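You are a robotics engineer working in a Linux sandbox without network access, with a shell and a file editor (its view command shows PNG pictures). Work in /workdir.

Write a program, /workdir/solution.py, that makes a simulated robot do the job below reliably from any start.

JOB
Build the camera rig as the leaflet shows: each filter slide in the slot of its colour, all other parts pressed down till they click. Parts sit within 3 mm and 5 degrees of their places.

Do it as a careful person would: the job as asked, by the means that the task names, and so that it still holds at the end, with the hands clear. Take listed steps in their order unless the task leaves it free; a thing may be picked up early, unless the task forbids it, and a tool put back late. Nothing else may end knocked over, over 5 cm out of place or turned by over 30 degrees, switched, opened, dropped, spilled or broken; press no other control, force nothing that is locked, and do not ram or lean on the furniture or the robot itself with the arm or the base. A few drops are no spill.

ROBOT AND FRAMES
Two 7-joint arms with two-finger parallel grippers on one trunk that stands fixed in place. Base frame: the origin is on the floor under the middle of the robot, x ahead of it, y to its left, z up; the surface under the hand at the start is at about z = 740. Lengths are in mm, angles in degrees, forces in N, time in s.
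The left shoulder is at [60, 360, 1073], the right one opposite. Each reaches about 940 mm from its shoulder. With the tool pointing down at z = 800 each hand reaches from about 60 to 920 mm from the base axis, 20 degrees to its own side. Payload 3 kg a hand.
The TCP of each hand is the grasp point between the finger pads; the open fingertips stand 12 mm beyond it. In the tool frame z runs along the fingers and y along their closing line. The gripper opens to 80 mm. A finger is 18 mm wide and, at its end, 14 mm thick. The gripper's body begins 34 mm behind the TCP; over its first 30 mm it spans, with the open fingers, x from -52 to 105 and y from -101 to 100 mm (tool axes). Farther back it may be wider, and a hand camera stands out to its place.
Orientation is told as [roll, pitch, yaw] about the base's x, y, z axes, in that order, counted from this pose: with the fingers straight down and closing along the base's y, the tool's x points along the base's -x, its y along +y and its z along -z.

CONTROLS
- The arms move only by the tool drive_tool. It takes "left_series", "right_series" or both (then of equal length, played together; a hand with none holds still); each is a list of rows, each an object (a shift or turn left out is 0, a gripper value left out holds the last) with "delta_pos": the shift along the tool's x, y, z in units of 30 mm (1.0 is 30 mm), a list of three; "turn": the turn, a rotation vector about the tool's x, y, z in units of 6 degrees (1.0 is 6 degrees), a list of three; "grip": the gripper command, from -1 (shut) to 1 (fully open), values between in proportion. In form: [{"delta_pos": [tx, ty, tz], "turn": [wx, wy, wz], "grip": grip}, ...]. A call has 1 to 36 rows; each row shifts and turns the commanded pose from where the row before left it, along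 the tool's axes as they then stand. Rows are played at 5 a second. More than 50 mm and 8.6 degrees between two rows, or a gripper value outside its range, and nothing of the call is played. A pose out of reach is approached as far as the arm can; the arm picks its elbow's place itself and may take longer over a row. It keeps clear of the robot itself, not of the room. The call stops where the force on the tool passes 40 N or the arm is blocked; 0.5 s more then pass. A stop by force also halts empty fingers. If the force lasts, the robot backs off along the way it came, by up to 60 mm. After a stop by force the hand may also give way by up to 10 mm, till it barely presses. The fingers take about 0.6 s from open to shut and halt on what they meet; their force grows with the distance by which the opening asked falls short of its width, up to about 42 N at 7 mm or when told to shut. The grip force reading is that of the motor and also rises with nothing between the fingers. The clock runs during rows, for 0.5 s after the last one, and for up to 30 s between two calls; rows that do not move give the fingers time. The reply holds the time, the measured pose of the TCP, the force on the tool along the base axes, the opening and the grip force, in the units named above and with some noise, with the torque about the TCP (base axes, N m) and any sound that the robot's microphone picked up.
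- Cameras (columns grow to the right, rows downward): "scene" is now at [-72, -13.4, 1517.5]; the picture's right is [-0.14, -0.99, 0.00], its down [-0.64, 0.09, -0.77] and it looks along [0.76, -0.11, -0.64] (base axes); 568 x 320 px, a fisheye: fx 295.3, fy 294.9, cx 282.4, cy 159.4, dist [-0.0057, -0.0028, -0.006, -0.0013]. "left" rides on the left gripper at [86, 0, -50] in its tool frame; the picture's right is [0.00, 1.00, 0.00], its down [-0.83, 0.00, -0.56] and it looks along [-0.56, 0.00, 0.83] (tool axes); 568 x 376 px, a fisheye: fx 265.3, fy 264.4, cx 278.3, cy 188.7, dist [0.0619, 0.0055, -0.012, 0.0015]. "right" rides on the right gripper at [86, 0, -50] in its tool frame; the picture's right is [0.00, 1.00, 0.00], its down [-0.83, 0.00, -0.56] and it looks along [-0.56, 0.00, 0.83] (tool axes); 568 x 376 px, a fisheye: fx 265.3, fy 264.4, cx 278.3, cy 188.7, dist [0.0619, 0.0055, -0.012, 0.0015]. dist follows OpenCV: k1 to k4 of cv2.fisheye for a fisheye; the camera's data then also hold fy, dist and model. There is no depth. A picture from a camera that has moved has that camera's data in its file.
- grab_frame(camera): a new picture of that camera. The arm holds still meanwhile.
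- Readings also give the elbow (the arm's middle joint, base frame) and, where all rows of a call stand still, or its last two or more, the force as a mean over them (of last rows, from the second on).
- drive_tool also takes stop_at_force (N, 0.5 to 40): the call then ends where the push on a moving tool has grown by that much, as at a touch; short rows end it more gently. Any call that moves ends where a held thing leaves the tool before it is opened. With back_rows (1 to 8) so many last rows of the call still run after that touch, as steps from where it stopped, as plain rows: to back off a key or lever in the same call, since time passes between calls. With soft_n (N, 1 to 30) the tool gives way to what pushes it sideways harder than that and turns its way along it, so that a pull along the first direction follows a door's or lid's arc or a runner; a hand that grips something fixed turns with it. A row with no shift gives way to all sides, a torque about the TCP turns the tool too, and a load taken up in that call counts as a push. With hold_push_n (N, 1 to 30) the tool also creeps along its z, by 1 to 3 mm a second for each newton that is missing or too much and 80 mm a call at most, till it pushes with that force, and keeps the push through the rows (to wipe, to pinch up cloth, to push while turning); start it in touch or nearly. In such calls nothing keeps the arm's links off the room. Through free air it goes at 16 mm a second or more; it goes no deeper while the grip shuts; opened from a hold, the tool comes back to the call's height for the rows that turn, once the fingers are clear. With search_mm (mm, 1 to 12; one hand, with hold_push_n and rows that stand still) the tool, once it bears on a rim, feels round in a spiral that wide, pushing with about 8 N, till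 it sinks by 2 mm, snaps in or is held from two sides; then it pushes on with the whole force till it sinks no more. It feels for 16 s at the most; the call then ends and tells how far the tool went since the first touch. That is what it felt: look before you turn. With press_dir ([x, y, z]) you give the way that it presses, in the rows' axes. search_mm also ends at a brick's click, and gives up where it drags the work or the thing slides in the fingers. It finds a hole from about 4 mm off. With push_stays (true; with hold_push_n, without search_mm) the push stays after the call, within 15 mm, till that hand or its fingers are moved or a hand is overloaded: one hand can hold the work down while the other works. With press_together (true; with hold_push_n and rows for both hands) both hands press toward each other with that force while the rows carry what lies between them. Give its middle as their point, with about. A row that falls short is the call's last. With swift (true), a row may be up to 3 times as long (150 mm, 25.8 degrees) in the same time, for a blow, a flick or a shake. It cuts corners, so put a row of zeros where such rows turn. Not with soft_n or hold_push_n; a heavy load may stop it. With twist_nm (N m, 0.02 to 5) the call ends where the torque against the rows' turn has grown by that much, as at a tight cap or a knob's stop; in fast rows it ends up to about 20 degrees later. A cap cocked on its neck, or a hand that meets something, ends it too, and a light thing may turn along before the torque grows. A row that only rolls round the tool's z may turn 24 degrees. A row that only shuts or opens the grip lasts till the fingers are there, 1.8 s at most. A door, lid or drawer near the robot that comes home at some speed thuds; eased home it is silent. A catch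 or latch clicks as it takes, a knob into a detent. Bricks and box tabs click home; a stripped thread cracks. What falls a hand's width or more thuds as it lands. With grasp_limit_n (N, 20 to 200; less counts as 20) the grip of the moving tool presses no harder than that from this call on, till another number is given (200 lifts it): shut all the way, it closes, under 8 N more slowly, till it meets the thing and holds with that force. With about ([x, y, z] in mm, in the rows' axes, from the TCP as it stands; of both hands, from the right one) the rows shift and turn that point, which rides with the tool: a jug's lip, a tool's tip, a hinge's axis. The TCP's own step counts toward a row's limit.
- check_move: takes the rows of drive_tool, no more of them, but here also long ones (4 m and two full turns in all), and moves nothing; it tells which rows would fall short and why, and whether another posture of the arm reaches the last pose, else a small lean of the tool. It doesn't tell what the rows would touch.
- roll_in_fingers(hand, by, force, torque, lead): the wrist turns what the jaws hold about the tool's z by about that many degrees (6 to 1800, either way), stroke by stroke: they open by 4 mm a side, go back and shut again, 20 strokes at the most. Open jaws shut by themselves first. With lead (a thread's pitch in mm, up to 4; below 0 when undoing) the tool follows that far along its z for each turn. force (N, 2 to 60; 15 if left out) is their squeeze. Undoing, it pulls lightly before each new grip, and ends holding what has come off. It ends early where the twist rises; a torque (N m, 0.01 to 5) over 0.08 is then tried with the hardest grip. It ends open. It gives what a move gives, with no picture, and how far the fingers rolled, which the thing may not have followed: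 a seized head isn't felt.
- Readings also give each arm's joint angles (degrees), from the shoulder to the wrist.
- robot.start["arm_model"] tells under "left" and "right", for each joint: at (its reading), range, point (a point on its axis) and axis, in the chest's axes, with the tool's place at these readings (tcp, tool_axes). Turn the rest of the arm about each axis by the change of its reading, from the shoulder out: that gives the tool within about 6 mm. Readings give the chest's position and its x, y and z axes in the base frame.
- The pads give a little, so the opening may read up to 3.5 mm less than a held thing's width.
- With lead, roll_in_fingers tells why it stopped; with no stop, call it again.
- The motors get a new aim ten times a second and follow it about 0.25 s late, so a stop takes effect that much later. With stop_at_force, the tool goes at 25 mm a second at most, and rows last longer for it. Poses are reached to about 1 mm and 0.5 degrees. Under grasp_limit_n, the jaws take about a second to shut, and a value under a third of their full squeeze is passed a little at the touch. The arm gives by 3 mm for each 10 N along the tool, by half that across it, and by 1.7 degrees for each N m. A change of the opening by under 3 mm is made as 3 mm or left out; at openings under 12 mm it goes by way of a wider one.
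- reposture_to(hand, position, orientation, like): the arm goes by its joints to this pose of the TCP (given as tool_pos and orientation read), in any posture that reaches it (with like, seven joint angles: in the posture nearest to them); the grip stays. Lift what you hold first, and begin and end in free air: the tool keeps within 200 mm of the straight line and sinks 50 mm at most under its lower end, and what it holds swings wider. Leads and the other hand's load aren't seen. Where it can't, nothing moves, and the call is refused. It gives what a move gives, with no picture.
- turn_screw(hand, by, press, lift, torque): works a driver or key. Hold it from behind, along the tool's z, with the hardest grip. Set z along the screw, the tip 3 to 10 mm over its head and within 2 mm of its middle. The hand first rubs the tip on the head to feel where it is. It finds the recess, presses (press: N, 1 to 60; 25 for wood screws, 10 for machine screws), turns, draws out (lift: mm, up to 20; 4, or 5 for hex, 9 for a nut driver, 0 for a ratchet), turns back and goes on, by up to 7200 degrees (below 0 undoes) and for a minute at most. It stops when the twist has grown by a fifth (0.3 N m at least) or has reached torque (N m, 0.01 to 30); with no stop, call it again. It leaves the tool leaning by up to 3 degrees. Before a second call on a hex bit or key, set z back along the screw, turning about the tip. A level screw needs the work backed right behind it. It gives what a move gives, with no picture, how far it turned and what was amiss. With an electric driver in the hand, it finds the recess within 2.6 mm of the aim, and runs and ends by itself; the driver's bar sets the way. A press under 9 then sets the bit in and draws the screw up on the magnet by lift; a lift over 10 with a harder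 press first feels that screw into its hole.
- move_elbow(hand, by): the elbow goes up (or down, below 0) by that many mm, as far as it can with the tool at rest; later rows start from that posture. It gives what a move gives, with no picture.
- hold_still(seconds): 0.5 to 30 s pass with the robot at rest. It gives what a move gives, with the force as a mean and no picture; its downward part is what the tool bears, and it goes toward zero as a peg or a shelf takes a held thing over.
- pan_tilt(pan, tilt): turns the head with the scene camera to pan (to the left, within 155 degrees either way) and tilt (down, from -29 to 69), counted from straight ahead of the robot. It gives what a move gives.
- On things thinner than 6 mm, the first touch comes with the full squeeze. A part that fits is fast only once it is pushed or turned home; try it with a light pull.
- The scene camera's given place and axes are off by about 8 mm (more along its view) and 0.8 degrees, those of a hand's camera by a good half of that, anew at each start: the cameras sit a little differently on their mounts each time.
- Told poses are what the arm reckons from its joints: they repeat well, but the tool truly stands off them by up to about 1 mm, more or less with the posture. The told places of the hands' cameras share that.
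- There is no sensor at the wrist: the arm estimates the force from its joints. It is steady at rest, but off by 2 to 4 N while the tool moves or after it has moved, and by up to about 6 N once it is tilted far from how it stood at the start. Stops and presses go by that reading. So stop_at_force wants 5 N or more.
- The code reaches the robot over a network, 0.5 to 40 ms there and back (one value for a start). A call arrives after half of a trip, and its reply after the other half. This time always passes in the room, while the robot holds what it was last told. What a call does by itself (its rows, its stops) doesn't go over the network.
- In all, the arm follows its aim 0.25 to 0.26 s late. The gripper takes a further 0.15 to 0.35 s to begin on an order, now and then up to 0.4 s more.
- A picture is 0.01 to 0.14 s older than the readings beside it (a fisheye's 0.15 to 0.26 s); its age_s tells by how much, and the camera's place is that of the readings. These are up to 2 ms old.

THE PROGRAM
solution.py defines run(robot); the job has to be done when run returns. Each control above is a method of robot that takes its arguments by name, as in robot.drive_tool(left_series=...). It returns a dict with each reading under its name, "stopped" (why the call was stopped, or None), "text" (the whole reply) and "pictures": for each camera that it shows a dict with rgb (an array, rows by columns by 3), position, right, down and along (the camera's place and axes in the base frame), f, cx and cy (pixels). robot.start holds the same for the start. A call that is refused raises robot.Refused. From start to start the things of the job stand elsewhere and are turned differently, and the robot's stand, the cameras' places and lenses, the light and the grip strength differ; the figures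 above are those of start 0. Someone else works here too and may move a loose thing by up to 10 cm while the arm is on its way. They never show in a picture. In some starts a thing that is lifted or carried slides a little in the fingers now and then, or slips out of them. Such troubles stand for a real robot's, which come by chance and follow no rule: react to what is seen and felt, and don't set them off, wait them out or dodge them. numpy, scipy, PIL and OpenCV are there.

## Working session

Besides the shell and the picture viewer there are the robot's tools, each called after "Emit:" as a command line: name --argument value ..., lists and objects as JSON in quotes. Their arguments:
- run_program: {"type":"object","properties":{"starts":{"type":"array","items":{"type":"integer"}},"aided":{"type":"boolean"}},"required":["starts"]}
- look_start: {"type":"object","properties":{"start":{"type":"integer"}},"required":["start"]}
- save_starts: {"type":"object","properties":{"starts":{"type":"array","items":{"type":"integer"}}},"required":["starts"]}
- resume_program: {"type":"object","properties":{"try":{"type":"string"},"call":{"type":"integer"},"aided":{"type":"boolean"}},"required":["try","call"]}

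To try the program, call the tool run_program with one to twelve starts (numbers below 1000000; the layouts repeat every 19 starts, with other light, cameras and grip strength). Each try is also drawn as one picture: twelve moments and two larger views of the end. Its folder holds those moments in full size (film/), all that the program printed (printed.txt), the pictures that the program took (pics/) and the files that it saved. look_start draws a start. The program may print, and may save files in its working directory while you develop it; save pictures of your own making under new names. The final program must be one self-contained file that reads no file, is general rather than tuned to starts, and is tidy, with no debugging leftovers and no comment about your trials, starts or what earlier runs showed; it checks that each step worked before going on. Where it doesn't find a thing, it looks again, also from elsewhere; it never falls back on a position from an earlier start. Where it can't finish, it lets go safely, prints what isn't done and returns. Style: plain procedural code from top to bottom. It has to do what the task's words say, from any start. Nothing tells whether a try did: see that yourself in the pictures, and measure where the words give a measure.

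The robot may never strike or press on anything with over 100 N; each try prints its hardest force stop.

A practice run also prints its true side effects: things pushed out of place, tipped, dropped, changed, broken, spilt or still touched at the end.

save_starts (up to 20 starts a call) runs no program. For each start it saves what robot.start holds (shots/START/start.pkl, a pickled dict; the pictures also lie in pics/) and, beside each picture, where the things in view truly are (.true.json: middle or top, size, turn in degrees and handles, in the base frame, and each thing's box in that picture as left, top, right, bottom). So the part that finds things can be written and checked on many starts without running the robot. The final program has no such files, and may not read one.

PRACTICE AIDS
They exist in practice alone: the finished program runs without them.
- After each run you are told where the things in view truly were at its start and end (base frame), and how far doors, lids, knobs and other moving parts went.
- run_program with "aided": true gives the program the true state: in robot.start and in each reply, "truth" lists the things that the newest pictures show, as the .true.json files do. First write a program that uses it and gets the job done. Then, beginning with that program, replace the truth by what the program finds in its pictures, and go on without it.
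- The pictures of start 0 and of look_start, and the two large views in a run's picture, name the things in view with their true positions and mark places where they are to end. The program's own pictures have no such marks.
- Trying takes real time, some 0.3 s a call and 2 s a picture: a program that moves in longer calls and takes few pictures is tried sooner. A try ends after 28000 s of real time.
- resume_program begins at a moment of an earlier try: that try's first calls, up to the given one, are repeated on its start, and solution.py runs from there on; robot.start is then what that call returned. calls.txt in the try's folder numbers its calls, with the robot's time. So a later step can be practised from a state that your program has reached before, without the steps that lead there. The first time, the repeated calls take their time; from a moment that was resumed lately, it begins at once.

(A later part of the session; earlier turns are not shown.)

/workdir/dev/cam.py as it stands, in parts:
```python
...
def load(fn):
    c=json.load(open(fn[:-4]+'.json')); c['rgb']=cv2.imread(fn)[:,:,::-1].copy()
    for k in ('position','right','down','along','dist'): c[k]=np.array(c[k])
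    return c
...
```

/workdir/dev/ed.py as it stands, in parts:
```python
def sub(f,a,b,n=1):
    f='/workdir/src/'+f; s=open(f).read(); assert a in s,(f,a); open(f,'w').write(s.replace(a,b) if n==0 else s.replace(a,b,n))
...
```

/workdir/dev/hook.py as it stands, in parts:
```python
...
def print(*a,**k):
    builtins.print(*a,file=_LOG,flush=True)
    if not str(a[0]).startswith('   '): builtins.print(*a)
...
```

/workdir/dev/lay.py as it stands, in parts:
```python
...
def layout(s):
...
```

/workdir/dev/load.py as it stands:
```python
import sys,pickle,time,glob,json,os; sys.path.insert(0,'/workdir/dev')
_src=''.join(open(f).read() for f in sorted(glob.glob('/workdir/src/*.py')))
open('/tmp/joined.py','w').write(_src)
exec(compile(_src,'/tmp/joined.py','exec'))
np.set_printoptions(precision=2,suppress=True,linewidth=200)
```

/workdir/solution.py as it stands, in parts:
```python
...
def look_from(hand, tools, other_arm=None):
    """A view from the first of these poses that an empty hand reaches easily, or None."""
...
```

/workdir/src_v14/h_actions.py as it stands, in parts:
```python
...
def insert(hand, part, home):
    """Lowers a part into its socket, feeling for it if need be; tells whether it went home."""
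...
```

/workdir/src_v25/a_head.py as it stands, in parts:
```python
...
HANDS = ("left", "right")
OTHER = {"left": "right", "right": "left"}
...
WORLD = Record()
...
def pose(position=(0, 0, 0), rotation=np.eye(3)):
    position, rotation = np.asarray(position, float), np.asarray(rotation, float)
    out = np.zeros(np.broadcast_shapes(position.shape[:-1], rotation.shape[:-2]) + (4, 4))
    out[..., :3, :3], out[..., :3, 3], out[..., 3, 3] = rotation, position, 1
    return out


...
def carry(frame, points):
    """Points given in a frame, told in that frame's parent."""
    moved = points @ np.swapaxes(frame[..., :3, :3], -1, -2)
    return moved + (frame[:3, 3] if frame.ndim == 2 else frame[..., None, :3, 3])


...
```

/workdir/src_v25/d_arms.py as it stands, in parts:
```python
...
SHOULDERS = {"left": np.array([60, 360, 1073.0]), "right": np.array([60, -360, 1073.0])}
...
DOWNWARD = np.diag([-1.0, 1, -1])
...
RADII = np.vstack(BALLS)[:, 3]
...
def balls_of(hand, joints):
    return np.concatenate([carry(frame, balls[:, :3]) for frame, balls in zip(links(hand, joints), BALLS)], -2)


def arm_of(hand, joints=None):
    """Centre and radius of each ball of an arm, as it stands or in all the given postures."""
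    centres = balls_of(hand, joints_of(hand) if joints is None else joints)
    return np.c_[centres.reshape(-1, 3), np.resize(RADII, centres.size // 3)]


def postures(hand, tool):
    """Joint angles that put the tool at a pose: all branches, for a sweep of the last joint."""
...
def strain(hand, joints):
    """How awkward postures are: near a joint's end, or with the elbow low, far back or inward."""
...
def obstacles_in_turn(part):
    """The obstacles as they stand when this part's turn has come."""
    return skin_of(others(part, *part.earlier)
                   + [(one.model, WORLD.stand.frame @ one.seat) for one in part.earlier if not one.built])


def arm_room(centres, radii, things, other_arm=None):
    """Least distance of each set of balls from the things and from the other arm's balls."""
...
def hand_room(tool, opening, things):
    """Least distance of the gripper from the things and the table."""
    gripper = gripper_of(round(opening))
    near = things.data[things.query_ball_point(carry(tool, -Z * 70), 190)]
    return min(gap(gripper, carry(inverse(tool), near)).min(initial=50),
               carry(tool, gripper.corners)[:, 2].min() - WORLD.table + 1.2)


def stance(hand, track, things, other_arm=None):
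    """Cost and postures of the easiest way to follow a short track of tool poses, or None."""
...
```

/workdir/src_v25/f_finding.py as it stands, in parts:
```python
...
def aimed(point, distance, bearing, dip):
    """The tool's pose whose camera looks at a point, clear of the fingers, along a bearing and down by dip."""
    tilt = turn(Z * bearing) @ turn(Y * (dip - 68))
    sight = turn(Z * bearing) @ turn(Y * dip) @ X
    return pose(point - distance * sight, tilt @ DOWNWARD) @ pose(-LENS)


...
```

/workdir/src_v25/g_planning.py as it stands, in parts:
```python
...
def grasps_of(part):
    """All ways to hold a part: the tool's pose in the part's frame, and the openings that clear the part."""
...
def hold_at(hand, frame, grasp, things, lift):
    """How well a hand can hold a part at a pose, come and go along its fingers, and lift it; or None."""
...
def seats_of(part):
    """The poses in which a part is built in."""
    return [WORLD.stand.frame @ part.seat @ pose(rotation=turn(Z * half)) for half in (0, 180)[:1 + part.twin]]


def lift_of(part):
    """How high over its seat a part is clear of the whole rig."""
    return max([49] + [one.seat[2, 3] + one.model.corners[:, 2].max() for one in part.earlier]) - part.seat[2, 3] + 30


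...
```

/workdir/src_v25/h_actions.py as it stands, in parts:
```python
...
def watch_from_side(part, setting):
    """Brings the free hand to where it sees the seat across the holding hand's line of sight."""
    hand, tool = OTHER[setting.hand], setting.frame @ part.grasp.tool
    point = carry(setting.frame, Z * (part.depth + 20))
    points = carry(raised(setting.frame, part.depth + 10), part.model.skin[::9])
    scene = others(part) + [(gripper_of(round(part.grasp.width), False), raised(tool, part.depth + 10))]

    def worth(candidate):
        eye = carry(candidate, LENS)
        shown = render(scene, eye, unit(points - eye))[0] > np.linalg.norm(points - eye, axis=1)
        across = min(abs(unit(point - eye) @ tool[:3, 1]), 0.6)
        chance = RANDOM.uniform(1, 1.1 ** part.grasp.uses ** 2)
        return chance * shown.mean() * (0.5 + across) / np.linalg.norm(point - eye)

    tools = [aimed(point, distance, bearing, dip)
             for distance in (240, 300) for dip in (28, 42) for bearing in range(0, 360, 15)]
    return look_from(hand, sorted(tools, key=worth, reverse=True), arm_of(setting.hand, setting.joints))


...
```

```bash
cd /workdir; cat dev/lay.py; grep -n -B6 -A1 "track [lr] stand" runs/024_start68/log.txt | cut -c1-200 | head -30;  grep -n -B6 -A1 "track [lr] stand" runs/022_start42/log.txt | cut -c1-200 | head -12; grep -n -B6 -A1 "track [lr] stand" runs/022_start46/log.txt | cut -c1-200 | head -12; ls shots | tr '\n' ' '
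```

```text
exec(open('/workdir/dev/load.py').read()); exec(open('/workdir/dev/common.py').read())
def layout(s):
    T={}
    for c in ['scene','left','right']:
        for t in json.load(open(f'shots/{s}/pics/000_{c}.true.json'))['things']: T[t['name']]=t
    for f in glob.glob(f'runs/00[89]_start{s}/log.pkl'): T.update({t['name']:t for l in pickle.load(open(f,'rb')) for t in l[3]})
    prepare(Record(start=pickle.load(open(f'shots/{s}/start.pkl','rb'))))
    WORLD.outline=np.array([[-1,0,300],[1,0,-1000],[0,1,-520],[0,-1,-700.]])
    for t in WORLD.things: t.frame=true_frame(t,T) if NAMES[t.name] in T else None
    WORLD.leaflet.model=model_of(easel_solids(),8)
    return T
263-   #450 t641 right drive_tool {'stop_at_force': 10}  pos [ 474.2 -138.3  869.6] F [-2.3 -2.7  1.5] T [ -1. -11.   7.] w 44.2 g 0 | 
264-   #451 t643 right drive_tool {} grip pos [ 473.8 -138.4  869.7] F [-5.2 -1.6  2.8] T [-10. -15.  11.] w 21.8 g 36 | 
265-   #452 t644 left drive_tool {} grip pos [ 490.  -101.8  872.5] F [-1.  -1.3  0.8] T [33. 19. 10.] w 70.6 g 0 | 
266-   #457 track r handle 0.59/0.59 W77 d [-0.6  0.5 -0.2] [-0.4 -0.   0.7] err [-0.4 -1.2  1. ] tilt 32
267-   route handle 1 cost 2.1 right [-18.   0.  38.] o44 c0.0 -> right [-18.   0.  38.] o44 c2.1 tilt 31
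268-   #457 t651 >> set_in handle
269:   #463 track r stand 0.54/0.56 W281 d [ 0.3 -0.2  0.5] [-0.  -0.   0.1] err [-0.9  0.   1.6] tilt 0
270-   #463 track r handle 0.58/0.59 W86 d [-0.2 -0.2 -0. ] [-0.2 -0.2 -0.2] err [-0.6 -0.4  1.9] tilt 1
271-   calib stand err [-0.9  0.   1.6] tilt 0 handle err [-0.6 -0.5  1.7] tilt 1 [0. 0. 0. 0. 0. 0.] [-0.  -0.   0.2 -0.  -0.   0. ]
272:   #465 track r stand 0.62/0.62 W245 d [0.1 0.2 0. ] [-0.   0.  -0.1] err [-0.8  0.2  1.7] tilt 0
273-   #465 track r handle 0.63/0.64 W100 d [-0.2  0.1  0.4] [0.4 0.6 0.1] err [-0.8  0.1  1.8] tilt 1
--
282-   #474 t675 right drive_tool {}  pos [615.8  14.4 894.3] F [-2.4 -2.2 14.6] T [-13. -19.   8.] w 21.7 g 36 | 
283-   #475 t676 right drive_tool {}  pos [615.7  14.5 894. ] F [-3.4 -3.6 18.2] T [-15. -25.   9.] w 21.7 g 36 | 
284-   #476 t677 right drive_tool {}  pos [616.2  13.9 893.5] F [-4.5 -6.3 22.3] T [ 9.  8. 29.] w 21.7 g 36 | heard: snap
285-   #477 t678 right drive_tool {}  pos [616.4  13.8 893.6] F [-2.1 -1.2  2.5] T [20. -7. 23.] w 21.7 g 36 | 
286-   press handle True height 1.4
287-   #478 t680 right drive_tool {} grip pos [616.3  13.9 893.5] F [-2.5 -2.1  1.6] T [ 23. -13.  33.] w 43.7 g 0 | 
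288:   #481 track r stand 0.62/0.62 W367 d [-0.  -0.1  0.1] [-0.   0.  -0.1] err [-0.8  0.1  1.7] tilt 0
289-   #481 track r handle 0.40/0.45 W127 d [ 0.5 -0.2  0.3] [-1.6 -1.6 -1.2] err [-0.2 -0.   2.4] tilt 0
312-   #541 t773 right drive_tool {} grip pos [560.4 -16.3 902.2] F [0.4 2.4 1.6] T [-25.   0. -13.] w 21.8 g 39 | 
313-   #542 t774 left drive_tool {} grip pos [574.2  16.9 887.8] F [ 0.2 -2.6 -2.2] T [ -1. -21. -11.] w 70.6 g 0 | 
314-   #545 POSTURE [ -17.1   -0.2   21.5  129.5   50.4   56.6 -128.2] [ -27.4   -0.2   31.9  129.5   50.5   56.5 -128.3]
315-   #548 track r handle 0.59/0.63 W64 d [-3.9  0.4 -2.4] [-0.3  3.3  2.6] err [ 0.4 -1.6 -0.3] tilt 53
316-   route handle 1 cost 5.0 right [-16.   1.  40.] o44 c0.0 -> right [-16.   1.  40.] o44 c5.0 tilt 34
317-   #548 t783 >> set_in handle
318:   #557 track r stand 0.51/0.53 W352 d [0.4 2.  1. ] [-0.2  0.1  0.3] err [-0.6  2.9  1.5] tilt 0
319-   #557 track r handle 0.67/0.67 W86 d [-0.3  0.2  0.7] [-0.1  0.5  0.2] err [-0.6  1.3  2.2] tilt 1
320-   calib stand err [-0.5  2.9  1.6] tilt 0 handle err [-0.5  1.4  2.2] tilt 1 [0. 0. 0. 0. 0. 0.] [-0.  -0.   0.1 -0.   0.   0. ]
321:   #559 track r stand 0.58/0.59 W328 d [ 0.2 -0.9  0.2] [-0.   0.  -0.4] err [-0.4  2.   1.8] tilt 0
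322-   #559 track r handle 0.72/0.74 W111 d [ 0.3 -0.1  0.5] [ 0.2 -0.9 -0.1] err [-0.2  1.9  2.2] tilt 1
--
29-   #92 t156 right drive_tool {'stop_at_force': 10}  pos [448.2 122.2 891.7] F [0.  0.  2.3] T [-12.   5.   1.] w 80.1 g 0 | 
30-   #93 t158 right drive_tool {} grip pos [448.3 122.1 891.8] F [-0.3  0.1  2.4] T [-34.  -6.  -6.] w 56.0 g 37 | 
31-   #94 t159 left drive_tool {} grip pos [489.6 182.3 882.5] F [-0.1 -3.  -2.5] T [-2.  7. -2.] w 80.1 g 0 | 
32-   #98 track r camera 0.50/0.51 W197 d [-0.8 -0.3 -0.5] [0.  0.1 0.8] err [0.4 1.3 0.5] tilt 49
33-   route camera 1 cost 2.9 right [-26.   0.  57.] o78 c0.0 -> right [-26.   0.  57.] o78 c2.9 tilt 16
34-   #98 t164 >> set_in camera
35:   #104 track r stand 0.99/0.99 W21 d [ 0. -0.  0.] [-0. -0.  0.] err [-0.3  0.4 -0.5] tilt 0
36-   #104 track r camera 0.54/0.57 W187 d [-0.4  1.9 -5.4] [ 4.9  0.6 -0.4] err [-0.6  0.1  0.5] tilt 5
37-   calib stand err [-0.3  0.4 -0.5] tilt 0 camera err [-0.6  0.1  0.5] tilt 5 [0. 0. 0. 0. 0. 0.] [-0. -0.  0.  0. -0.  0.]
38:   #106 track r stand 0.94/0.96 W43 d [-0.1 -0.3  0.1] [-0.  0.  0.] err [-0.4  0.1 -0.4] tilt 0
39-   #106 track r camera 0.56/0.55 W183 d [0.1 0.1 0. ] [ 0.1 -0.1  0.1] err [-0.4 -0.8  0.1] tilt 1
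--
0 1 10 11 12 13 14 15 16 17 18 2 3 4 5 6 7 8 9 
```

```bash
cd /workdir; export OMP_NUM_THREADS=1 OPENBLAS_NUM_THREADS=1; cat > /tmp/t20.py <<'EOF'
exec(open('/workdir/dev/lay.py').read())
for s in map(int,sys.argv[1:]):
    layout(s)
    for h in HANDS:
        tool=pose([430,SHOULDERS[h][1]*1.3,1120],DOWNWARD); j=postures(h,tool); WORLD.state[h+'_joint angles']=j[strain(h,j).argmin()]
    for part in [WORLD.parts[0],WORLD.parts[5]]:
        things,seats,lift=obstacles_in_turn(part),seats_of(part),lift_of(part)
        settings=sorted(filter(None,[hold_at(h,seats[0],g,things,lift) for h in HANDS for g in grasps_of(part) if g.firm]),key=lambda h:h.cost)
        out=[]
        for h in HANDS:
          for setting in [x for x in settings if x.hand==h][:5]:
            hand=OTHER[h]; other=arm_of(h,setting.joints); point=carry(setting.frame,Z*(part.depth+20))
            def count(ds,dips):
                n=0
                for d in ds:
                  for dip in dips:
                    for b in range(0,360,15):
                        tool=aimed(point,d,b,dip)
                        way=hand_room(tool,80,things)>30 and stance(hand,[tool],things,other)
                        n+=bool(way and way.cost<5 and arm_room(balls_of(hand,way.joints[0]),RADII,things,other)>25)
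                return n
            out.append('%s%.1f:%d/%d'%(h[0],setting.cost,count((240,300),(28,42)),count((370,),(28,42))))
        print(s,part.name,*out,flush=True)
EOF
(timeout 500 python3 /tmp/t20.py 11 4 8 0 1 > /tmp/o1 2>&1 &  timeout 500 python3 /tmp/t20.py 2 3 12 17 18 > /tmp/o2 2>&1; wait); cat /tmp/o1 /tmp/o2
```

```text
11 camera l1.3:6/14 l1.3:11/14 l1.4:9/14 l1.4:12/13 l1.6:5/15 r1.3:9/15 r1.4:6/14 r1.4:6/12 r1.4:6/15 r1.5:3/11
11 handle l1.0:11/13 l1.1:14/13 l1.1:11/13 l1.1:6/13 l1.2:10/14 r1.1:5/13 r1.1:9/15 r1.2:5/13 r1.2:0/8 r1.2:5/12
4 camera l2.3:5/11 l2.4:6/11 l2.5:7/15 l2.6:7/15 l2.6:7/15 r1.0:5/11 r1.1:5/11 r1.1:5/12 r1.2:5/11 r1.2:7/13
4 handle l2.0:4/10 l2.1:4/9 l2.3:6/10 l2.4:6/13 l2.4:7/13 r0.8:5/9 r0.9:5/10 r1.0:5/9 r1.0:5/10 r1.1:5/10
8 camera l1.3:5/14 l1.3:14/16 l1.4:12/15 l1.4:17/16 l1.6:2/8 r1.2:15/16 r1.3:21/17 r1.4:12/16 r1.4:17/16 r1.5:5/11
8 handle l1.0:13/14 l1.1:20/15 l1.1:5/13 l1.2:14/14 l1.2:13/14 r1.1:15/14 r1.1:6/13 r1.1:21/16 r1.3:5/13 r1.3:14/14
0 camera l1.1:9/19 l1.2:9/21 l1.2:10/18 l1.2:9/17 l1.3:9/18 r1.1:9/19 r1.2:10/18 r1.2:9/21 r1.3:9/17 r1.3:12/17
0 handle l1.0:11/16 l1.0:9/19 l1.0:8/18 l1.1:9/15 l1.1:12/16 r0.9:12/17 r1.0:9/19 r1.1:8/18 r1.1:13/16 r1.1:14/15
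1 camera l1.2:12/18 l1.3:16/15 l1.4:10/18 l1.4:7/18 l1.4:10/16 r1.1:7/14 r1.1:6/14 r1.2:5/11 r1.3:7/14 r1.3:7/16
1 handle l1.1:12/15 l1.1:8/16 l1.2:15/13 l1.3:7/15 l1.3:8/16 r1.0:7/15 r1.0:6/14 r1.0:6/14 r1.1:7/16 r1.1:4/10
2 camera l1.2:18/21 l1.3:25/21 l1.4:16/20 l1.4:20/21 l1.5:8/16 r0.9:7/17 r1.0:14/17 r1.1:14/16 r1.2:16/18 r1.2:1/11
2 handle l1.1:19/16 l1.1:9/15 l1.1:26/16 l1.3:8/15 l1.3:17/16 r0.8:15/15 r0.8:6/14 r0.9:19/17 r0.9:14/16 r0.9:17/16
3 camera l1.1:10/16 l1.2:7/16 l1.3:7/13 l1.3:7/16 l1.4:18/19 r1.3:7/16 r1.3:14/15 r1.3:13/16 r1.4:16/15 r1.6:5/16
3 handle l1.0:7/14 l1.0:11/16 l1.1:2/9 l1.1:6/14 l1.1:6/12 r1.0:14/15 r1.0:20/15 r1.1:7/16 r1.1:15/15 r1.1:14/15
12 camera l1.2:9/22 l1.3:19/20 l1.3:15/21 l1.3:20/19 l1.5:6/22 r1.0:12/19 r1.1:8/14 r1.1:8/18 r1.2:8/19 r1.2:5/14
12 handle l1.0:17/16 l1.0:25/16 l1.1:9/18 l1.1:19/16 l1.1:19/16 r0.9:7/16 r0.9:10/18 r0.9:4/10 r0.9:7/14 r1.0:7/16
17 camera l1.2:10/22 l1.2:9/21 l1.2:9/18 l1.3:9/20 l1.3:9/19 r1.0:9/19 r1.1:11/18 r1.2:8/19 r1.2:13/17 r1.2:8/18
17 handle l1.0:8/15 l1.0:11/14 l1.1:9/16 l1.1:7/12 l1.1:10/17 r0.9:13/16 r0.9:9/19 r1.0:13/16 r1.1:8/16 r1.1:12/16
18 camera l1.2:6/17 l1.2:8/13 l1.3:6/14 l1.3:7/14 l1.4:6/17 r1.4:8/14 r1.4:8/16 r1.4:8/16 r1.5:7/16 r1.5:7/16
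18 handle l0.9:8/13 l1.0:6/15 l1.0:9/12 l1.1:8/13 l1.1:8/12 r1.2:7/14 r1.2:6/14 r1.2:4/11 r1.3:8/15 r1.3:8/16
```

```bash
cd /workdir; cat > /tmp/e3.py <<'EOF'
import sys; sys.path.insert(0,'/workdir/dev')
from ed import *
f='h_actions.py'
sub(f,'''    tools = [aimed(point, distance, bearing, dip)
             for distance in (240, 300) for dip in (28, 42) for bearing in range(0, 360, 15)]
    return look_from(hand, sorted(tools, key=worth, reverse=True), arm_of(setting.hand, setting.joints))
''','''    for distances in ((240, 300), (370,)):
        tools = [aimed(point, distance, bearing, dip)
                 for distance in distances for dip in (28, 42) for bearing in range(0, 360, 15)]
        if look_from(hand, sorted(tools, key=worth, reverse=True), arm_of(setting.hand, setting.joints)):
            return True
    return False
''')
sub(f,'''    """Brings the free hand to where it sees the seat across the holding hand's line of sight."""''',
'''    """Brings the free hand to where it sees the seat across the holding hand's line of sight; tells if it could."""''')
EOF
python3 /tmp/e3.py; cat src/*.py > solution.py; python3 -m py_compile solution.py && echo ok; awk 'length>120' solution.py; diff final_026.py solution.py; md5sum solution.py
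```

```text
ok
1704c1704
<     """Brings the free hand to where it sees the seat across the holding hand's line of sight."""
---
>     """Brings the free hand to where it sees the seat across the holding hand's line of sight; tells if it could."""
1717,1719c1717,1722
<     tools = [aimed(point, distance, bearing, dip)
<              for distance in (240, 300) for dip in (28, 42) for bearing in range(0, 360, 15)]
<     return look_from(hand, sorted(tools, key=worth, reverse=True), arm_of(setting.hand, setting.joints))
---
>     for distances in ((240, 300), (370,)):
>         tools = [aimed(point, distance, bearing, dip)
>                  for distance in distances for dip in (28, 42) for bearing in range(0, 360, 15)]
>         if look_from(hand, sorted(tools, key=worth, reverse=True), arm_of(setting.hand, setting.joints)):
>             return True
>     return False
ff48ea182e497d1e421afc1b04a629d9  solution.py
```

Emit:
run_program --starts '[110,111,112,113,114,115,116,118,122,125,126,144]'

```text
start 110: the program ran to its end; ended at 857 s after 623 calls; force stops 0; side effects: none; picture: runs/027_start110/film.png
truly, at the start (base frame, mm): camera table stand middle [521.0, -174.0, 764.0], turned 40.0 degrees; orange filter slide middle [639.0, -505.0, 794.0], turned -73.0 degrees; blue filter slide middle [626.0, -459.0, 794.0], turned -73.0 degrees; box camera middle [555.0, 147.0, 768.0], turned -11.0 degrees; block battery middle [699.0, 258.0, 758.0], turned 37.0 degrees; matte box middle [736.0, -305.0, 767.0], turned 1.0 degrees; carrying handle middle [738.0, 102.0, 756.0], turned -73.0 degrees; field monitor middle [734.0, -94.0, 751.0], turned 141.0 degrees; slotted holder middle [633.0, -482.0, 750.0], turned -73.0 degrees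; leaflet middle [919.0, -163.0, 873.0], turned -87.0 degrees
truly, at the end (base frame, mm): camera table stand middle [521.0, -174.0, 764.0], turned 40.0 degrees; orange filter slide middle [600.0, -109.0, 836.0], turned 40.0 degrees; blue filter slide middle [614.0, -97.0, 836.0], turned 40.0 degrees; box camera middle [532.0, -165.0, 821.0], turned 40.0 degrees; block battery middle [442.0, -239.0, 810.0], turned -140.0 degrees; matte box middle [613.0, -97.0, 820.0], turned 40.0 degrees; carrying handle middle [505.0, -187.0, 879.0], turned 40.0 degrees; field monitor middle [527.0, -169.0, 934.0], turned 40.0 degrees; slotted holder middle [633.0, -482.0, 750.0], turned -73.0 degrees
truly, parts that move: light switch rocker turns from -7 (shut) to 7 (open) degrees: 7 at the start, 7 to 7 on the way, 7 at the end
The rig is built.

start 111: the program ran to its end; ended at 834 s after 585 calls; force stops 0; side effects: none; picture: runs/027_start111/film.png
truly, at the start (base frame, mm): camera table stand middle [517.0, -2.0, 764.0], turned -153.0 degrees; orange filter slide middle [640.0, -389.0, 794.0], turned -108.0 degrees; blue filter slide middle [655.0, -343.0, 794.0], turned -108.0 degrees; box camera middle [483.0, 283.0, 768.0], turned -162.0 degrees; block battery middle [671.0, 486.0, 758.0], turned -138.0 degrees; matte box middle [587.0, -210.0, 767.0], turned -155.0 degrees; carrying handle middle [803.0, 100.0, 756.0], turned -13.0 degrees; field monitor middle [737.0, -29.0, 751.0], turned -91.0 degrees; slotted holder middle [647.0, -366.0, 750.0], turned -108.0 degrees
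truly, at the end (base frame, mm): camera table stand middle [517.0, -1.0, 764.0], turned -152.0 degrees; orange filter slide middle [426.0, -49.0, 836.0], turned -152.0 degrees; blue filter slide middle [409.0, -57.0, 836.0], turned -152.0 degrees; box camera middle [504.0, -8.0, 821.0], turned -153.0 degrees; block battery middle [607.0, 46.0, 810.0], turned 28.0 degrees; matte box middle [410.0, -57.0, 820.0], turned -152.0 degrees; carrying handle middle [535.0, 8.0, 879.0], turned -152.0 degrees; field monitor middle [510.0, -5.0, 934.0], turned -153.0 degrees; slotted holder middle [647.0, -366.0, 750.0], turned -108.0 degrees
The rig is built.

start 112: the program ran to its end; ended at 927 s after 682 calls; force stops 0; side effects: none; picture: runs/027_start112/film.png
truly, at the start (base frame, mm): camera table stand middle [535.0, -41.0, 764.0], turned 7.0 degrees; orange filter slide middle [678.0, -566.0, 794.0], turned -71.0 degrees; blue filter slide middle [662.0, -520.0, 794.0], turned -71.0 degrees; box camera middle [739.0, 143.0, 768.0], turned 84.0 degrees; block battery middle [499.0, 143.0, 758.0], turned 78.0 degrees; matte box middle [673.0, -280.0, 767.0], turned 116.0 degrees; carrying handle middle [615.0, 345.0, 756.0], turned -47.0 degrees; field monitor middle [657.0, -417.0, 751.0], turned -102.0 degrees; leaflet middle [924.0, -150.0, 873.0], turned -90.0 degrees; slotted holder middle [670.0, -543.0, 750.0], turned -71.0 degrees
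truly, at the end (base frame, mm): camera table stand middle [535.0, -40.0, 764.0], turned 7.0 degrees; orange filter slide middle [637.0, -27.0, 836.0], turned 7.0 degrees; blue filter slide middle [655.0, -25.0, 836.0], turned 8.0 degrees; box camera middle [550.0, -39.0, 821.0], turned 8.0 degrees; block battery middle [434.0, -54.0, 810.0], turned -173.0 degrees; matte box middle [655.0, -25.0, 820.0], turned 8.0 degrees; carrying handle middle [515.0, -43.0, 879.0], turned 8.0 degrees; field monitor middle [543.0, -39.0, 934.0], turned 8.0 degrees
The rig is built.

start 113: the program ran to its end; ended at 811 s after 590 calls; force stops 0; side effects: none; picture: runs/027_start113/film.png
truly, at the start (base frame, mm): camera table stand middle [633.0, 44.0, 764.0], turned -16.0 degrees; orange filter slide middle [547.0, -468.0, 794.0], turned -78.0 degrees; blue filter slide middle [537.0, -421.0, 794.0], turned -78.0 degrees; box camera middle [655.0, 264.0, 768.0], turned 169.0 degrees; block battery middle [814.0, 337.0, 758.0], turned -8.0 degrees; matte box middle [526.0, -267.0, 767.0], turned 98.0 degrees; carrying handle middle [699.0, -138.0, 756.0], turned 120.0 degrees; field monitor middle [684.0, -283.0, 751.0], turned -145.0 degrees; slotted holder middle [542.0, -445.0, 750.0], turned -78.0 degrees; leaflet middle [924.0, -55.0, 873.0], turned -92.0 degrees
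truly, at the end (base frame, mm): camera table stand middle [633.0, 44.0, 764.0], turned -16.0 degrees; orange filter slide middle [731.0, 16.0, 836.0], turned -17.0 degrees; blue filter slide middle [750.0, 10.0, 836.0], turned -17.0 degrees; box camera middle [647.0, 39.0, 821.0], turned -16.0 degrees; block battery middle [535.0, 72.0, 810.0], turned 164.0 degrees; matte box middle [749.0, 10.0, 820.0], turned -17.0 degrees; carrying handle middle [614.0, 49.0, 879.0], turned -17.0 degrees; field monitor middle [640.0, 41.0, 934.0], turned -16.0 degrees; slotted holder middle [542.0, -445.0, 750.0], turned -78.0 degrees
The rig is built.

start 114: the program ran to its end; ended at 1031 s after 750 calls; force stops 0; side effects: none; picture: runs/027_start114/film.png
truly, at the start (base frame, mm): camera table stand middle [554.0, 2.0, 764.0], turned 3.0 degrees; orange filter slide middle [615.0, -493.0, 794.0], turned -83.0 degrees; blue filter slide middle [610.0, -445.0, 794.0], turned -83.0 degrees; box camera middle [470.0, 250.0, 768.0], turned 168.0 degrees; block battery middle [689.0, 312.0, 758.0], turned -146.0 degrees; matte box middle [828.0, -399.0, 767.0], turned 79.0 degrees; carrying handle middle [781.0, -116.0, 756.0], turned 106.0 degrees; field monitor middle [679.0, -268.0, 751.0], turned 161.0 degrees; slotted holder middle [613.0, -469.0, 750.0], turned -83.0 degrees
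truly, at the end (base frame, mm): camera table stand middle [554.0, 2.0, 764.0], turned 3.0 degrees; orange filter slide middle [656.0, 7.0, 836.0], turned 3.0 degrees; blue filter slide middle [675.0, 8.0, 836.0], turned 3.0 degrees; box camera middle [569.0, 3.0, 821.0], turned 3.0 degrees; block battery middle [452.0, -3.0, 810.0], turned -178.0 degrees; matte box middle [674.0, 8.0, 820.0], turned 3.0 degrees; carrying handle middle [534.0, 1.0, 879.0], turned 3.0 degrees; field monitor middle [562.0, 3.0, 934.0], turned 4.0 degrees; slotted holder middle [612.0, -469.0, 750.0], turned -83.0 degrees
the battery did not go home; trying again
The rig is built.

start 115: the program ran to its end; ended at 820 s after 593 calls; force stops 0; side effects: none; picture: runs/027_start115/film.png
truly, at the start (base frame, mm): camera table stand middle [576.0, -51.0, 764.0], turned 162.0 degrees; orange filter slide middle [603.0, -423.0, 794.0], turned -108.0 degrees; blue filter slide middle [618.0, -378.0, 794.0], turned -108.0 degrees; box camera middle [591.0, 220.0, 768.0], turned 153.0 degrees; block battery middle [817.0, 343.0, 758.0], turned 33.0 degrees; matte box middle [592.0, -238.0, 767.0], turned -107.0 degrees; carrying handle middle [704.0, 103.0, 756.0], turned 9.0 degrees; field monitor middle [742.0, -414.0, 751.0], turned -109.0 degrees; slotted holder middle [611.0, -401.0, 750.0], turned -108.0 degrees; leaflet middle [884.0, -73.0, 873.0], turned -85.0 degrees
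truly, at the end (base frame, mm): camera table stand middle [576.0, -51.0, 764.0], turned 162.0 degrees; orange filter slide middle [478.0, -19.0, 836.0], turned -18.0 degrees; blue filter slide middle [460.0, -13.0, 836.0], turned -18.0 degrees; box camera middle [562.0, -46.0, 821.0], turned 162.0 degrees; block battery middle [672.0, -82.0, 811.0], turned 162.0 degrees; matte box middle [461.0, -13.0, 820.0], turned 162.0 degrees; carrying handle middle [595.0, -57.0, 879.0], turned 162.0 degrees; field monitor middle [568.0, -48.0, 934.0], turned 163.0 degrees; slotted holder middle [610.0, -401.0, 750.0], turned -108.0 degrees
The rig is built.

start 116: the program ran to its end; ended at 788 s after 572 calls; force stops 0; side effects: none; picture: runs/027_start116/film.png
truly, at the start (base frame, mm): camera table stand middle [545.0, -84.0, 764.0], turned 86.0 degrees; orange filter slide middle [575.0, -430.0, 794.0], turned -83.0 degrees; blue filter slide middle [570.0, -383.0, 794.0], turned -83.0 degrees; box camera middle [468.0, 176.0, 768.0], turned 13.0 degrees; block battery middle [827.0, 175.0, 758.0], turned -25.0 degrees; matte box middle [729.0, -127.0, 767.0], turned 111.0 degrees; carrying handle middle [599.0, 190.0, 756.0], turned -85.0 degrees; field monitor middle [815.0, -447.0, 751.0], turned -10.0 degrees; slotted holder middle [572.0, -406.0, 750.0], turned -83.0 degrees
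truly, at the end (base frame, mm): camera table stand middle [545.0, -84.0, 764.0], turned 86.0 degrees; orange filter slide middle [552.0, 19.0, 836.0], turned -93.0 degrees; blue filter slide middle [553.0, 38.0, 836.0], turned -93.0 degrees; box camera middle [546.0, -69.0, 821.0], turned 86.0 degrees; block battery middle [539.0, -185.0, 810.0], turned -94.0 degrees; matte box middle [553.0, 36.0, 820.0], turned 87.0 degrees; carrying handle middle [544.0, -104.0, 879.0], turned 86.0 degrees; field monitor middle [546.0, -76.0, 934.0], turned 87.0 degrees; slotted holder middle [572.0, -406.0, 750.0], turned -83.0 degrees
the right arm finds no free way; trying again
The rig is built.

start 118: the program ran to its end; ended at 839 s after 606 calls; force stops 0; side effects: none; picture: runs/027_start118/film.png
truly, at the start (base frame, mm): camera table stand middle [616.0, -195.0, 764.0], turned -171.0 degrees; orange filter slide middle [623.0, -547.0, 794.0], turned -77.0 degrees; blue filter slide middle [612.0, -500.0, 794.0], turned -77.0 degrees; box camera middle [630.0, 153.0, 768.0], turned -155.0 degrees; block battery middle [781.0, 312.0, 758.0], turned -42.0 degrees; matte box middle [557.0, -365.0, 767.0], turned -135.0 degrees; carrying handle middle [638.0, -18.0, 756.0], turned 43.0 degrees; field monitor middle [882.0, -313.0, 751.0], turned -100.0 degrees; slotted holder middle [618.0, -524.0, 750.0], turned -77.0 degrees
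truly, at the end (base frame, mm): camera table stand middle [616.0, -195.0, 764.0], turned -171.0 degrees; orange filter slide middle [514.0, -211.0, 836.0], turned 9.0 degrees; blue filter slide middle [496.0, -214.0, 836.0], turned 10.0 degrees; box camera middle [601.0, -198.0, 821.0], turned -171.0 degrees; block battery middle [716.0, -180.0, 810.0], turned -171.0 degrees; matte box middle [497.0, -214.0, 820.0], turned -171.0 degrees; carrying handle middle [635.0, -192.0, 879.0], turned -171.0 degrees; field monitor middle [608.0, -197.0, 934.0], turned -171.0 degrees; slotted holder middle [618.0, -524.0, 750.0], turned -77.0 degrees
The rig is built.

start 122: the program ran to its end; ended at 1044 s after 708 calls; force stops 1, the hardest at 40 N; side effects: none; picture: runs/027_start122/film.png
truly, at the start (base frame, mm): camera table stand middle [632.0, -10.0, 764.0], turned -91.0 degrees; orange filter slide middle [540.0, -532.0, 794.0], turned -65.0 degrees; blue filter slide middle [520.0, -488.0, 794.0], turned -65.0 degrees; box camera middle [489.0, 312.0, 768.0], turned -15.0 degrees; block battery middle [458.0, 2.0, 758.0], turned -17.0 degrees; matte box middle [569.0, -315.0, 767.0], turned 45.0 degrees; carrying handle middle [758.0, -83.0, 756.0], turned 48.0 degrees; field monitor middle [812.0, -416.0, 751.0], turned 67.0 degrees; slotted holder middle [530.0, -510.0, 750.0], turned -65.0 degrees
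truly, at the end (base frame, mm): camera table stand middle [632.0, -10.0, 764.0], turned -91.0 degrees; orange filter slide middle [630.0, -112.0, 836.0], turned -91.0 degrees; blue filter slide middle [629.0, -131.0, 836.0], turned -91.0 degrees; box camera middle [631.0, -25.0, 821.0], turned -91.0 degrees; block battery middle [634.0, 92.0, 810.0], turned 88.0 degrees; matte box middle [629.0, -130.0, 820.0], turned -91.0 degrees; carrying handle middle [632.0, 10.0, 879.0], turned -91.0 degrees; field monitor middle [631.0, -18.0, 934.0], turned -91.0 degrees; slotted holder middle [530.0, -510.0, 750.0], turned -65.0 degrees
the blue slide has left the fingers; trying again
the handle has left the fingers; trying again
the handle has left the fingers; trying again
The rig is built.

start 125: the program ran to its end; ended at 821 s after 586 calls; force stops 0; side effects: none; picture: runs/027_start125/film.png
truly, at the start (base frame, mm): camera table stand middle [643.0, -8.0, 764.0], turned -39.0 degrees; orange filter slide middle [745.0, -396.0, 794.0], turned -88.0 degrees; blue filter slide middle [743.0, -348.0, 794.0], turned -88.0 degrees; box camera middle [530.0, 373.0, 768.0], turned 165.0 degrees; block battery middle [431.0, 99.0, 758.0], turned 131.0 degrees; matte box middle [457.0, -265.0, 767.0], turned -56.0 degrees; carrying handle middle [682.0, 268.0, 756.0], turned 45.0 degrees; field monitor middle [516.0, -518.0, 751.0], turned -100.0 degrees; slotted holder middle [744.0, -372.0, 750.0], turned -88.0 degrees
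truly, at the end (base frame, mm): camera table stand middle [643.0, -8.0, 764.0], turned -39.0 degrees; orange filter slide middle [722.0, -72.0, 836.0], turned -39.0 degrees; blue filter slide middle [737.0, -84.0, 836.0], turned -39.0 degrees; box camera middle [654.0, -17.0, 821.0], turned -39.0 degrees; block battery middle [564.0, 56.0, 810.0], turned 141.0 degrees; matte box middle [736.0, -83.0, 820.0], turned -39.0 degrees; carrying handle middle [627.0, 5.0, 879.0], turned -39.0 degrees; field monitor middle [649.0, -13.0, 934.0], turned -39.0 degrees
The rig is built.

start 126: the program ran to its end; ended at 825 s after 586 calls; force stops 0; side effects: none; picture: runs/027_start126/film.png
truly, at the start (base frame, mm): camera table stand middle [529.0, -85.0, 764.0], turned -45.0 degrees; orange filter slide middle [560.0, -439.0, 794.0], turned -78.0 degrees; blue filter slide middle [550.0, -392.0, 794.0], turned -78.0 degrees; box camera middle [604.0, 155.0, 768.0], turned 91.0 degrees; block battery middle [834.0, 295.0, 758.0], turned 66.0 degrees; matte box middle [574.0, -293.0, 784.0], turned -109.0 degrees; carrying handle middle [462.0, 257.0, 756.0], turned -96.0 degrees; field monitor middle [692.0, -433.0, 751.0], turned -3.0 degrees; slotted holder middle [555.0, -415.0, 750.0], turned -78.0 degrees; leaflet middle [843.0, 5.0, 873.0], turned -90.0 degrees
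truly, at the end (base frame, mm): camera table stand middle [529.0, -85.0, 764.0], turned -45.0 degrees; orange filter slide middle [602.0, -158.0, 836.0], turned -45.0 degrees; blue filter slide middle [616.0, -170.0, 836.0], turned -45.0 degrees; box camera middle [540.0, -96.0, 821.0], turned -45.0 degrees; block battery middle [456.0, -14.0, 810.0], turned 136.0 degrees; matte box middle [615.0, -170.0, 820.0], turned -44.0 degrees; carrying handle middle [515.0, -71.0, 879.0], turned -44.0 degrees; field monitor middle [535.0, -91.0, 934.0], turned -45.0 degrees; slotted holder middle [555.0, -415.0, 750.0], turned -78.0 degrees
The rig is built.

start 144: the program ran to its end; ended at 830 s after 591 calls; force stops 0; side effects: none; picture: runs/027_start144/film.png
truly, at the start (base frame, mm): camera table stand middle [643.0, -8.0, 764.0], turned -39.0 degrees; orange filter slide middle [745.0, -396.0, 794.0], turned -88.0 degrees; blue filter slide middle [743.0, -348.0, 794.0], turned -88.0 degrees; box camera middle [530.0, 373.0, 768.0], turned 165.0 degrees; block battery middle [431.0, 99.0, 758.0], turned 131.0 degrees; matte box middle [457.0, -265.0, 767.0], turned -56.0 degrees; carrying handle middle [682.0, 268.0, 756.0], turned 45.0 degrees; field monitor middle [516.0, -518.0, 751.0], turned -100.0 degrees; slotted holder middle [744.0, -372.0, 750.0], turned -88.0 degrees
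truly, at the end (base frame, mm): camera table stand middle [643.0, -8.0, 764.0], turned -39.0 degrees; orange filter slide middle [722.0, -72.0, 836.0], turned -39.0 degrees; blue filter slide middle [737.0, -84.0, 836.0], turned -39.0 degrees; box camera middle [654.0, -17.0, 821.0], turned -39.0 degrees; block battery middle [563.0, 57.0, 810.0], turned 141.0 degrees; matte box middle [736.0, -83.0, 820.0], turned -39.0 degrees; carrying handle middle [627.0, 5.0, 879.0], turned -39.0 degrees; field monitor middle [649.0, -13.0, 934.0], turned -39.0 degrees
The rig is built.
```

```bash
cd /workdir; cp solution.py final_027.py; python3 - <<'EOF'
import glob,json,collections,os
c=collections.Counter()
for r in sorted(glob.glob('/workdir/runs/02[2-5]_*')):
    fs=sorted(glob.glob(r+'/pics/*.true.json'))
    z=None
    for f in fs[-8:]:
        for t in json.load(open(f))['things']:
            if 'battery' in t['name']: z=t['centre'][2]
    c[z]+=1
print(c)
EOF
for s in 114 115 122; do echo == $s; awk '{k=substr($4,1,4); if(k==p){n++} else {if(p)printf "%s%s ",p,(n>1?"x"n:""); printf "%s:",$1; n=1;p=k}} END{print p}' runs/027_start$s/calls.txt | cut -c1-4200; done; grep -v "^[0-9]* [0-9.]* s [a-z_]*$" runs/027_start122/calls.txt | head
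```

```text
Counter({None: 48})
== 114
1:repox2 3:driv 4:grab 5:repox2 7:driv 8:grab 9:repo 10:driv 11:grab 12:repox2 14:driv 15:grab 16:repox3 19:driv 20:grab 21:repox2 23:driv 24:grab 25:repo 26:driv 27:grab 28:repox2 30:driv 31:grab 32:repox3 35:driv 36:grab 37:repox2 39:driv 40:grab 41:repox2 43:driv 44:grab 45:repox4 49:driv 50:grab 51:repox2 53:driv 54:grab 55:repox2 57:driv 58:grab 59:repox4 63:driv 64:grab 65:repox3 68:driv 69:grab 70:repox4 74:drivx2 76:grab 77:driv 78:grab 79:drivx4 83:grab 84:repox3 87:driv 88:grab 89:repo 90:drivx2 92:grab 93:driv 94:grab 95:drivx5 100:repox3 103:grab 104:repox4 108:driv 109:repox2 111:driv 112:grabx3 115:driv 116:grabx2 118:drivx16 134:grabx2 136:repox3 139:driv 140:grab 141:repox3 144:driv 145:grab 146:repox3 149:drivx2 151:grab 152:driv 153:grab 154:drivx4 158:grab 159:repox4 163:driv 164:repox2 166:driv 167:grabx3 170:driv 171:grabx2 173:drivx8 181:grabx2 183:driv 184:grabx2 186:drivx8 194:grabx2 196:driv 197:grabx2 199:drivx8 207:grabx2 209:driv 210:grabx2 212:drivx7 219:grabx2 221:driv 222:grabx2 224:drivx7 231:grabx2 233:driv 234:grabx2 236:drivx7 243:grabx2 245:driv 246:grabx2 248:drivx8 256:grabx2 258:driv 259:grabx2 261:drivx7 268:grabx2 270:driv 271:grabx2 273:drivx6 279:grabx2 281:driv 282:grabx2 284:drivx9 293:repox6 299:driv 300:grab 301:repox2 303:drivx2 305:grab 306:driv 307:grab 308:drivx5 313:repox2 315:grab 316:repox4 320:driv 321:grab 322:repox2 324:drivx2 326:grab 327:driv 328:grab 329:drivx5 334:repox2 336:grab 337:repox3 340:driv 341:repox4 345:drivx2 347:grabx3 350:driv 351:grabx2 353:drivx19 372:grabx2 374:repox5 379:driv 380:grab 381:repox2 383:driv 384:grab 385:repox2 387:drivx2 389:grab 390:driv 391:grab 392:drivx4 396:grab 397:repox4 401:driv 402:grab 403:repox3 406:drivx2 408:grab 409:driv 410:grab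 411:drivx5 416:repox2 418:grab 419:repox4 423:driv 424:repox2 426:drivx2 428:grabx3 431:driv 432:grabx2 434:drivx17 451:grabx2 453:repox6 459:driv 460:grab 461:repox3 464:driv 465:grab 466:repo 467:drivx2 469:grab 470:driv 471:grab 472:drivx4 476:grab 477:repox2 479:driv 480:repox2 482:driv 483:grabx3 486:driv 487:grabx2 489:drivx30 519:grabx2 521:repox5 526:drivx2 528:grab 529:repox3 532:driv 533:grab 534:repo 535:drivx2 537:grab 538:driv 539:grab 540:drivx4 544:grab 545:repox3 548:driv 549:repox2 551:driv 552:grabx3 555:driv 556:grabx2 558:drivx30 588:grabx2 590:repox6 596:drivx2 598:grab 599:repox2 601:driv 602:grab 603:repox3 606:drivx2 608:grab 609:driv 610:grab 611:drivx4 615:grab 616:repox4 620:driv 621:grab 622:repox2 624:drivx2 626:grab 627:driv 628:grab 629:drivx5 634:repox3 637:grab 638:repox3 641:driv 642:repox2 644:driv 645:grabx3 648:driv 649:grabx2 651:drivx16 667:grabx2 669:repox6 675:driv 676:grab 677:repox2 679:driv 680:grab 681:repox2 683:drivx2 685:grab 686:driv 687:grab 688:drivx4 692:grab 693:repox3 696:driv 697:grab 698:repo 699:drivx2 701:grab 702:driv 703:grab 704:drivx5 709:repox4 713:grab 714:repox4 718:driv 719:repox2 721:drivx2 723:grabx3 726:driv 727:grabx2 729:drivx16 745:grabx2 747:repo
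== 115
1:repox3 4:driv 5:grab 6:repox2 8:driv 9:grab 10:repo 11:driv 12:grab 13:repox2 15:driv 16:grab 17:repox3 20:driv 21:grab 22:repox2 24:driv 25:grab 26:repo 27:driv 28:grab 29:repox2 31:driv 32:grab 33:repox3 36:driv 37:grab 38:repox2 40:driv 41:grab 42:repox2 44:driv 45:grab 46:repox3 49:driv 50:grab 51:repox2 53:driv 54:grab 55:repox2 57:driv 58:grab 59:repox3 62:driv 63:grab 64:repox3 67:driv 68:grab 69:repox2 71:drivx2 73:grab 74:driv 75:grab 76:drivx4 80:grab 81:repox5 86:driv 87:grab 88:repox3 91:drivx2 93:grab 94:driv 95:grab 96:drivx5 101:repox3 104:grab 105:repox4 109:driv 110:repox5 115:driv 116:grabx3 119:driv 120:grabx2 122:drivx16 138:grabx2 140:repox5 145:driv 146:grab 147:repox2 149:driv 150:grab 151:repox2 153:drivx2 155:grab 156:driv 157:grab 158:drivx4 162:grab 163:repox4 167:driv 168:grab 169:repox2 171:drivx2 173:grab 174:driv 175:grab 176:drivx5 181:repox2 183:grab 184:repox4 188:driv 189:repox2 191:drivx2 193:grabx3 196:driv 197:grabx2 199:drivx19 218:grabx2 220:repox6 226:driv 227:grab 228:repox3 231:driv 232:grab 233:repox2 235:drivx2 237:grab 238:driv 239:grab 240:drivx4 244:grab 245:repox5 250:driv 251:grab 252:repo 253:drivx2 255:grab 256:driv 257:grab 258:drivx5 263:repox2 265:grab 266:repox3 269:driv 270:repox4 274:drivx2 276:grabx3 279:driv 280:grabx2 282:drivx16 298:grabx2 300:repox6 306:driv 307:grab 308:repox2 310:driv 311:grab 312:repo 313:drivx2 315:grab 316:driv 317:grab 318:drivx4 322:grab 323:repox2 325:driv 326:repox3 329:driv 330:grabx3 333:driv 334:grabx2 336:drivx28 364:grabx2 366:repox7 373:drivx2 375:grab 376:repox3 379:driv 380:grab 381:repo 382:drivx2 384:grab 385:driv 386:grab 387:drivx4 391:grab 392:repox3 395:driv 396:repox2 398:driv 399:grabx3 402:driv 403:grabx2 405:drivx28 433:grabx2 435:repox3 438:driv 439:grab 440:repox2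 442:driv 443:grab 444:repo 445:drivx2 447:grab 448:driv 449:grab 450:drivx4 454:grab 455:repox4 459:driv 460:grab 461:repox3 464:drivx2 466:grab 467:driv 468:grab 469:drivx5 474:repox3 477:grab 478:repox4 482:driv 483:repox2 485:driv 486:grabx3 489:driv 490:grabx2 492:drivx15 507:grabx2 509:repox4 513:drivx2 515:grab 516:repox2 518:driv 519:grab 520:repox3 523:drivx2 525:grab 526:driv 527:grab 528:drivx4 532:grab 533:repox4 537:driv 538:grab 539:repox2 541:drivx2 543:grab 544:driv 545:grab 546:drivx5 551:repox2 553:grab 554:repox4 558:driv 559:repox2 561:drivx2 563:grabx3 566:driv 567:grabx2 569:drivx16 585:grabx2 587:repo
== 122
1:repox2 3:driv 4:grab 5:repox2 7:driv 8:grab 9:repo 10:driv 11:grab 12:repox2 14:driv 15:grab 16:repox3 19:driv 20:grab 21:repox2 23:driv 24:grab 25:repo 26:driv 27:grab 28:repox2 30:driv 31:grab 32:repox3 35:driv 36:grab 37:repox2 39:driv 40:grab 41:repox2 43:driv 44:grab 45:repox4 49:driv 50:grab 51:repox2 53:driv 54:grab 55:repox2 57:driv 58:grab 59:repox3 62:driv 63:grab 64:repox2 66:driv 67:grab 68:repox2 70:drivx2 72:grab 73:driv 74:grab 75:drivx4 79:grab 80:repox3 83:driv 84:grab 85:repox3 88:drivx2 90:grab 91:driv 92:grab 93:drivx5 98:repo 99:grab 100:repox4 104:driv 105:repox2 107:driv 108:grabx3 111:driv 112:grabx2 114:drivx17 131:grabx2 133:repox4 137:driv 138:grab 139:repox3 142:driv 143:grab 144:repox3 147:drivx2 149:grab 150:driv 151:grab 152:drivx4 156:grab 157:repox4 161:driv 162:repox3 165:driv 166:grabx3 169:driv 170:grabx2 172:drivx18 190:grabx2 192:repox4 196:driv 197:grab 198:repox2 200:driv 201:grab 202:repox2 204:drivx2 206:grab 207:driv 208:grab 209:drivx4 213:grab 214:repox3 217:driv 218:grab 219:repox2 221:drivx2 223:grab 224:driv 225:grab 226:drivx5 231:repo 232:grab 233:repox3 236:driv 237:repox2 239:drivx2 241:grabx3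 244:driv 245:grabx2 247:drivx16 263:grabx2 265:repox6 271:driv 272:grab 273:repox3 276:driv 277:grab 278:repox2 280:drivx2 282:grab 283:driv 284:grab 285:drivx3 288:repox4 292:drivx2 294:grab 295:repox3 298:driv 299:grab 300:repox2 302:drivx2 304:grab 305:driv 306:grab 307:drivx4 311:grab 312:repox2 314:driv 315:repox2 317:driv 318:grabx3 321:driv 322:grabx2 324:drivx30 354:grabx2 356:repox5 361:drivx2 363:grab 364:repox3 367:driv 368:grab 369:repox2 371:drivx2 373:grab 374:driv 375:grab 376:drivx4 380:grab 381:repox3 384:driv 385:repo 386:driv 387:grabx3 390:driv 391:grabx2 393:drivx31 424:grabx2 426:repox4 430:drivx2 432:grab 433:repox2 435:driv 436:grab 437:repox4 441:drivx2 443:grab 444:driv 445:grab 446:drivx4 450:grab 451:repox4 455:driv 456:grab 457:repox2 459:drivx2 461:grab 462:driv 463:grab 464:drivx5 469:repox3 472:grab 473:repox7 480:driv 481:grab 482:repox2 484:driv 485:grab 486:repox3 489:driv 490:grab 491:repox3 494:driv 495:grab 496:repox4 500:drivx2 502:grab 503:driv 504:grab 505:drivx4 509:grab 510:repox5 515:drivx2 517:grab 518:repox3 521:driv 522:grab 523:repox2 525:driv 526:grab 527:repox3 530:driv 531:grab 532:repox4 536:drivx2 538:grab 539:driv 540:grab 541:drivx4 545:grab 546:repox4 550:driv 551:grab 552:repox4 556:drivx2 558:grab 559:driv 560:grab 561:drivx5 566:repox2 568:grab 569:repox4 573:driv 574:repox2 576:driv 577:grabx3 580:driv 581:grabx2 583:drivx16 599:grabx2 601:driv 602:grabx2 604:drivx18 622:grabx2 624:repox6 630:driv 631:grab 632:repox2 634:driv 635:grab 636:repox4 640:drivx2 642:grab 643:driv 644:grab 645:drivx4 649:grab 650:repox4 654:driv 655:grab 656:repox3 659:drivx2 661:grab 662:driv 663:grab 664:drivx5 669:repox2 671:grab 672:repox5 677:driv 678:repox2 680:drivx2 682:grabx3 685:driv 686:grabx2 688:drivx15 703:grabx2 705:repo
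```

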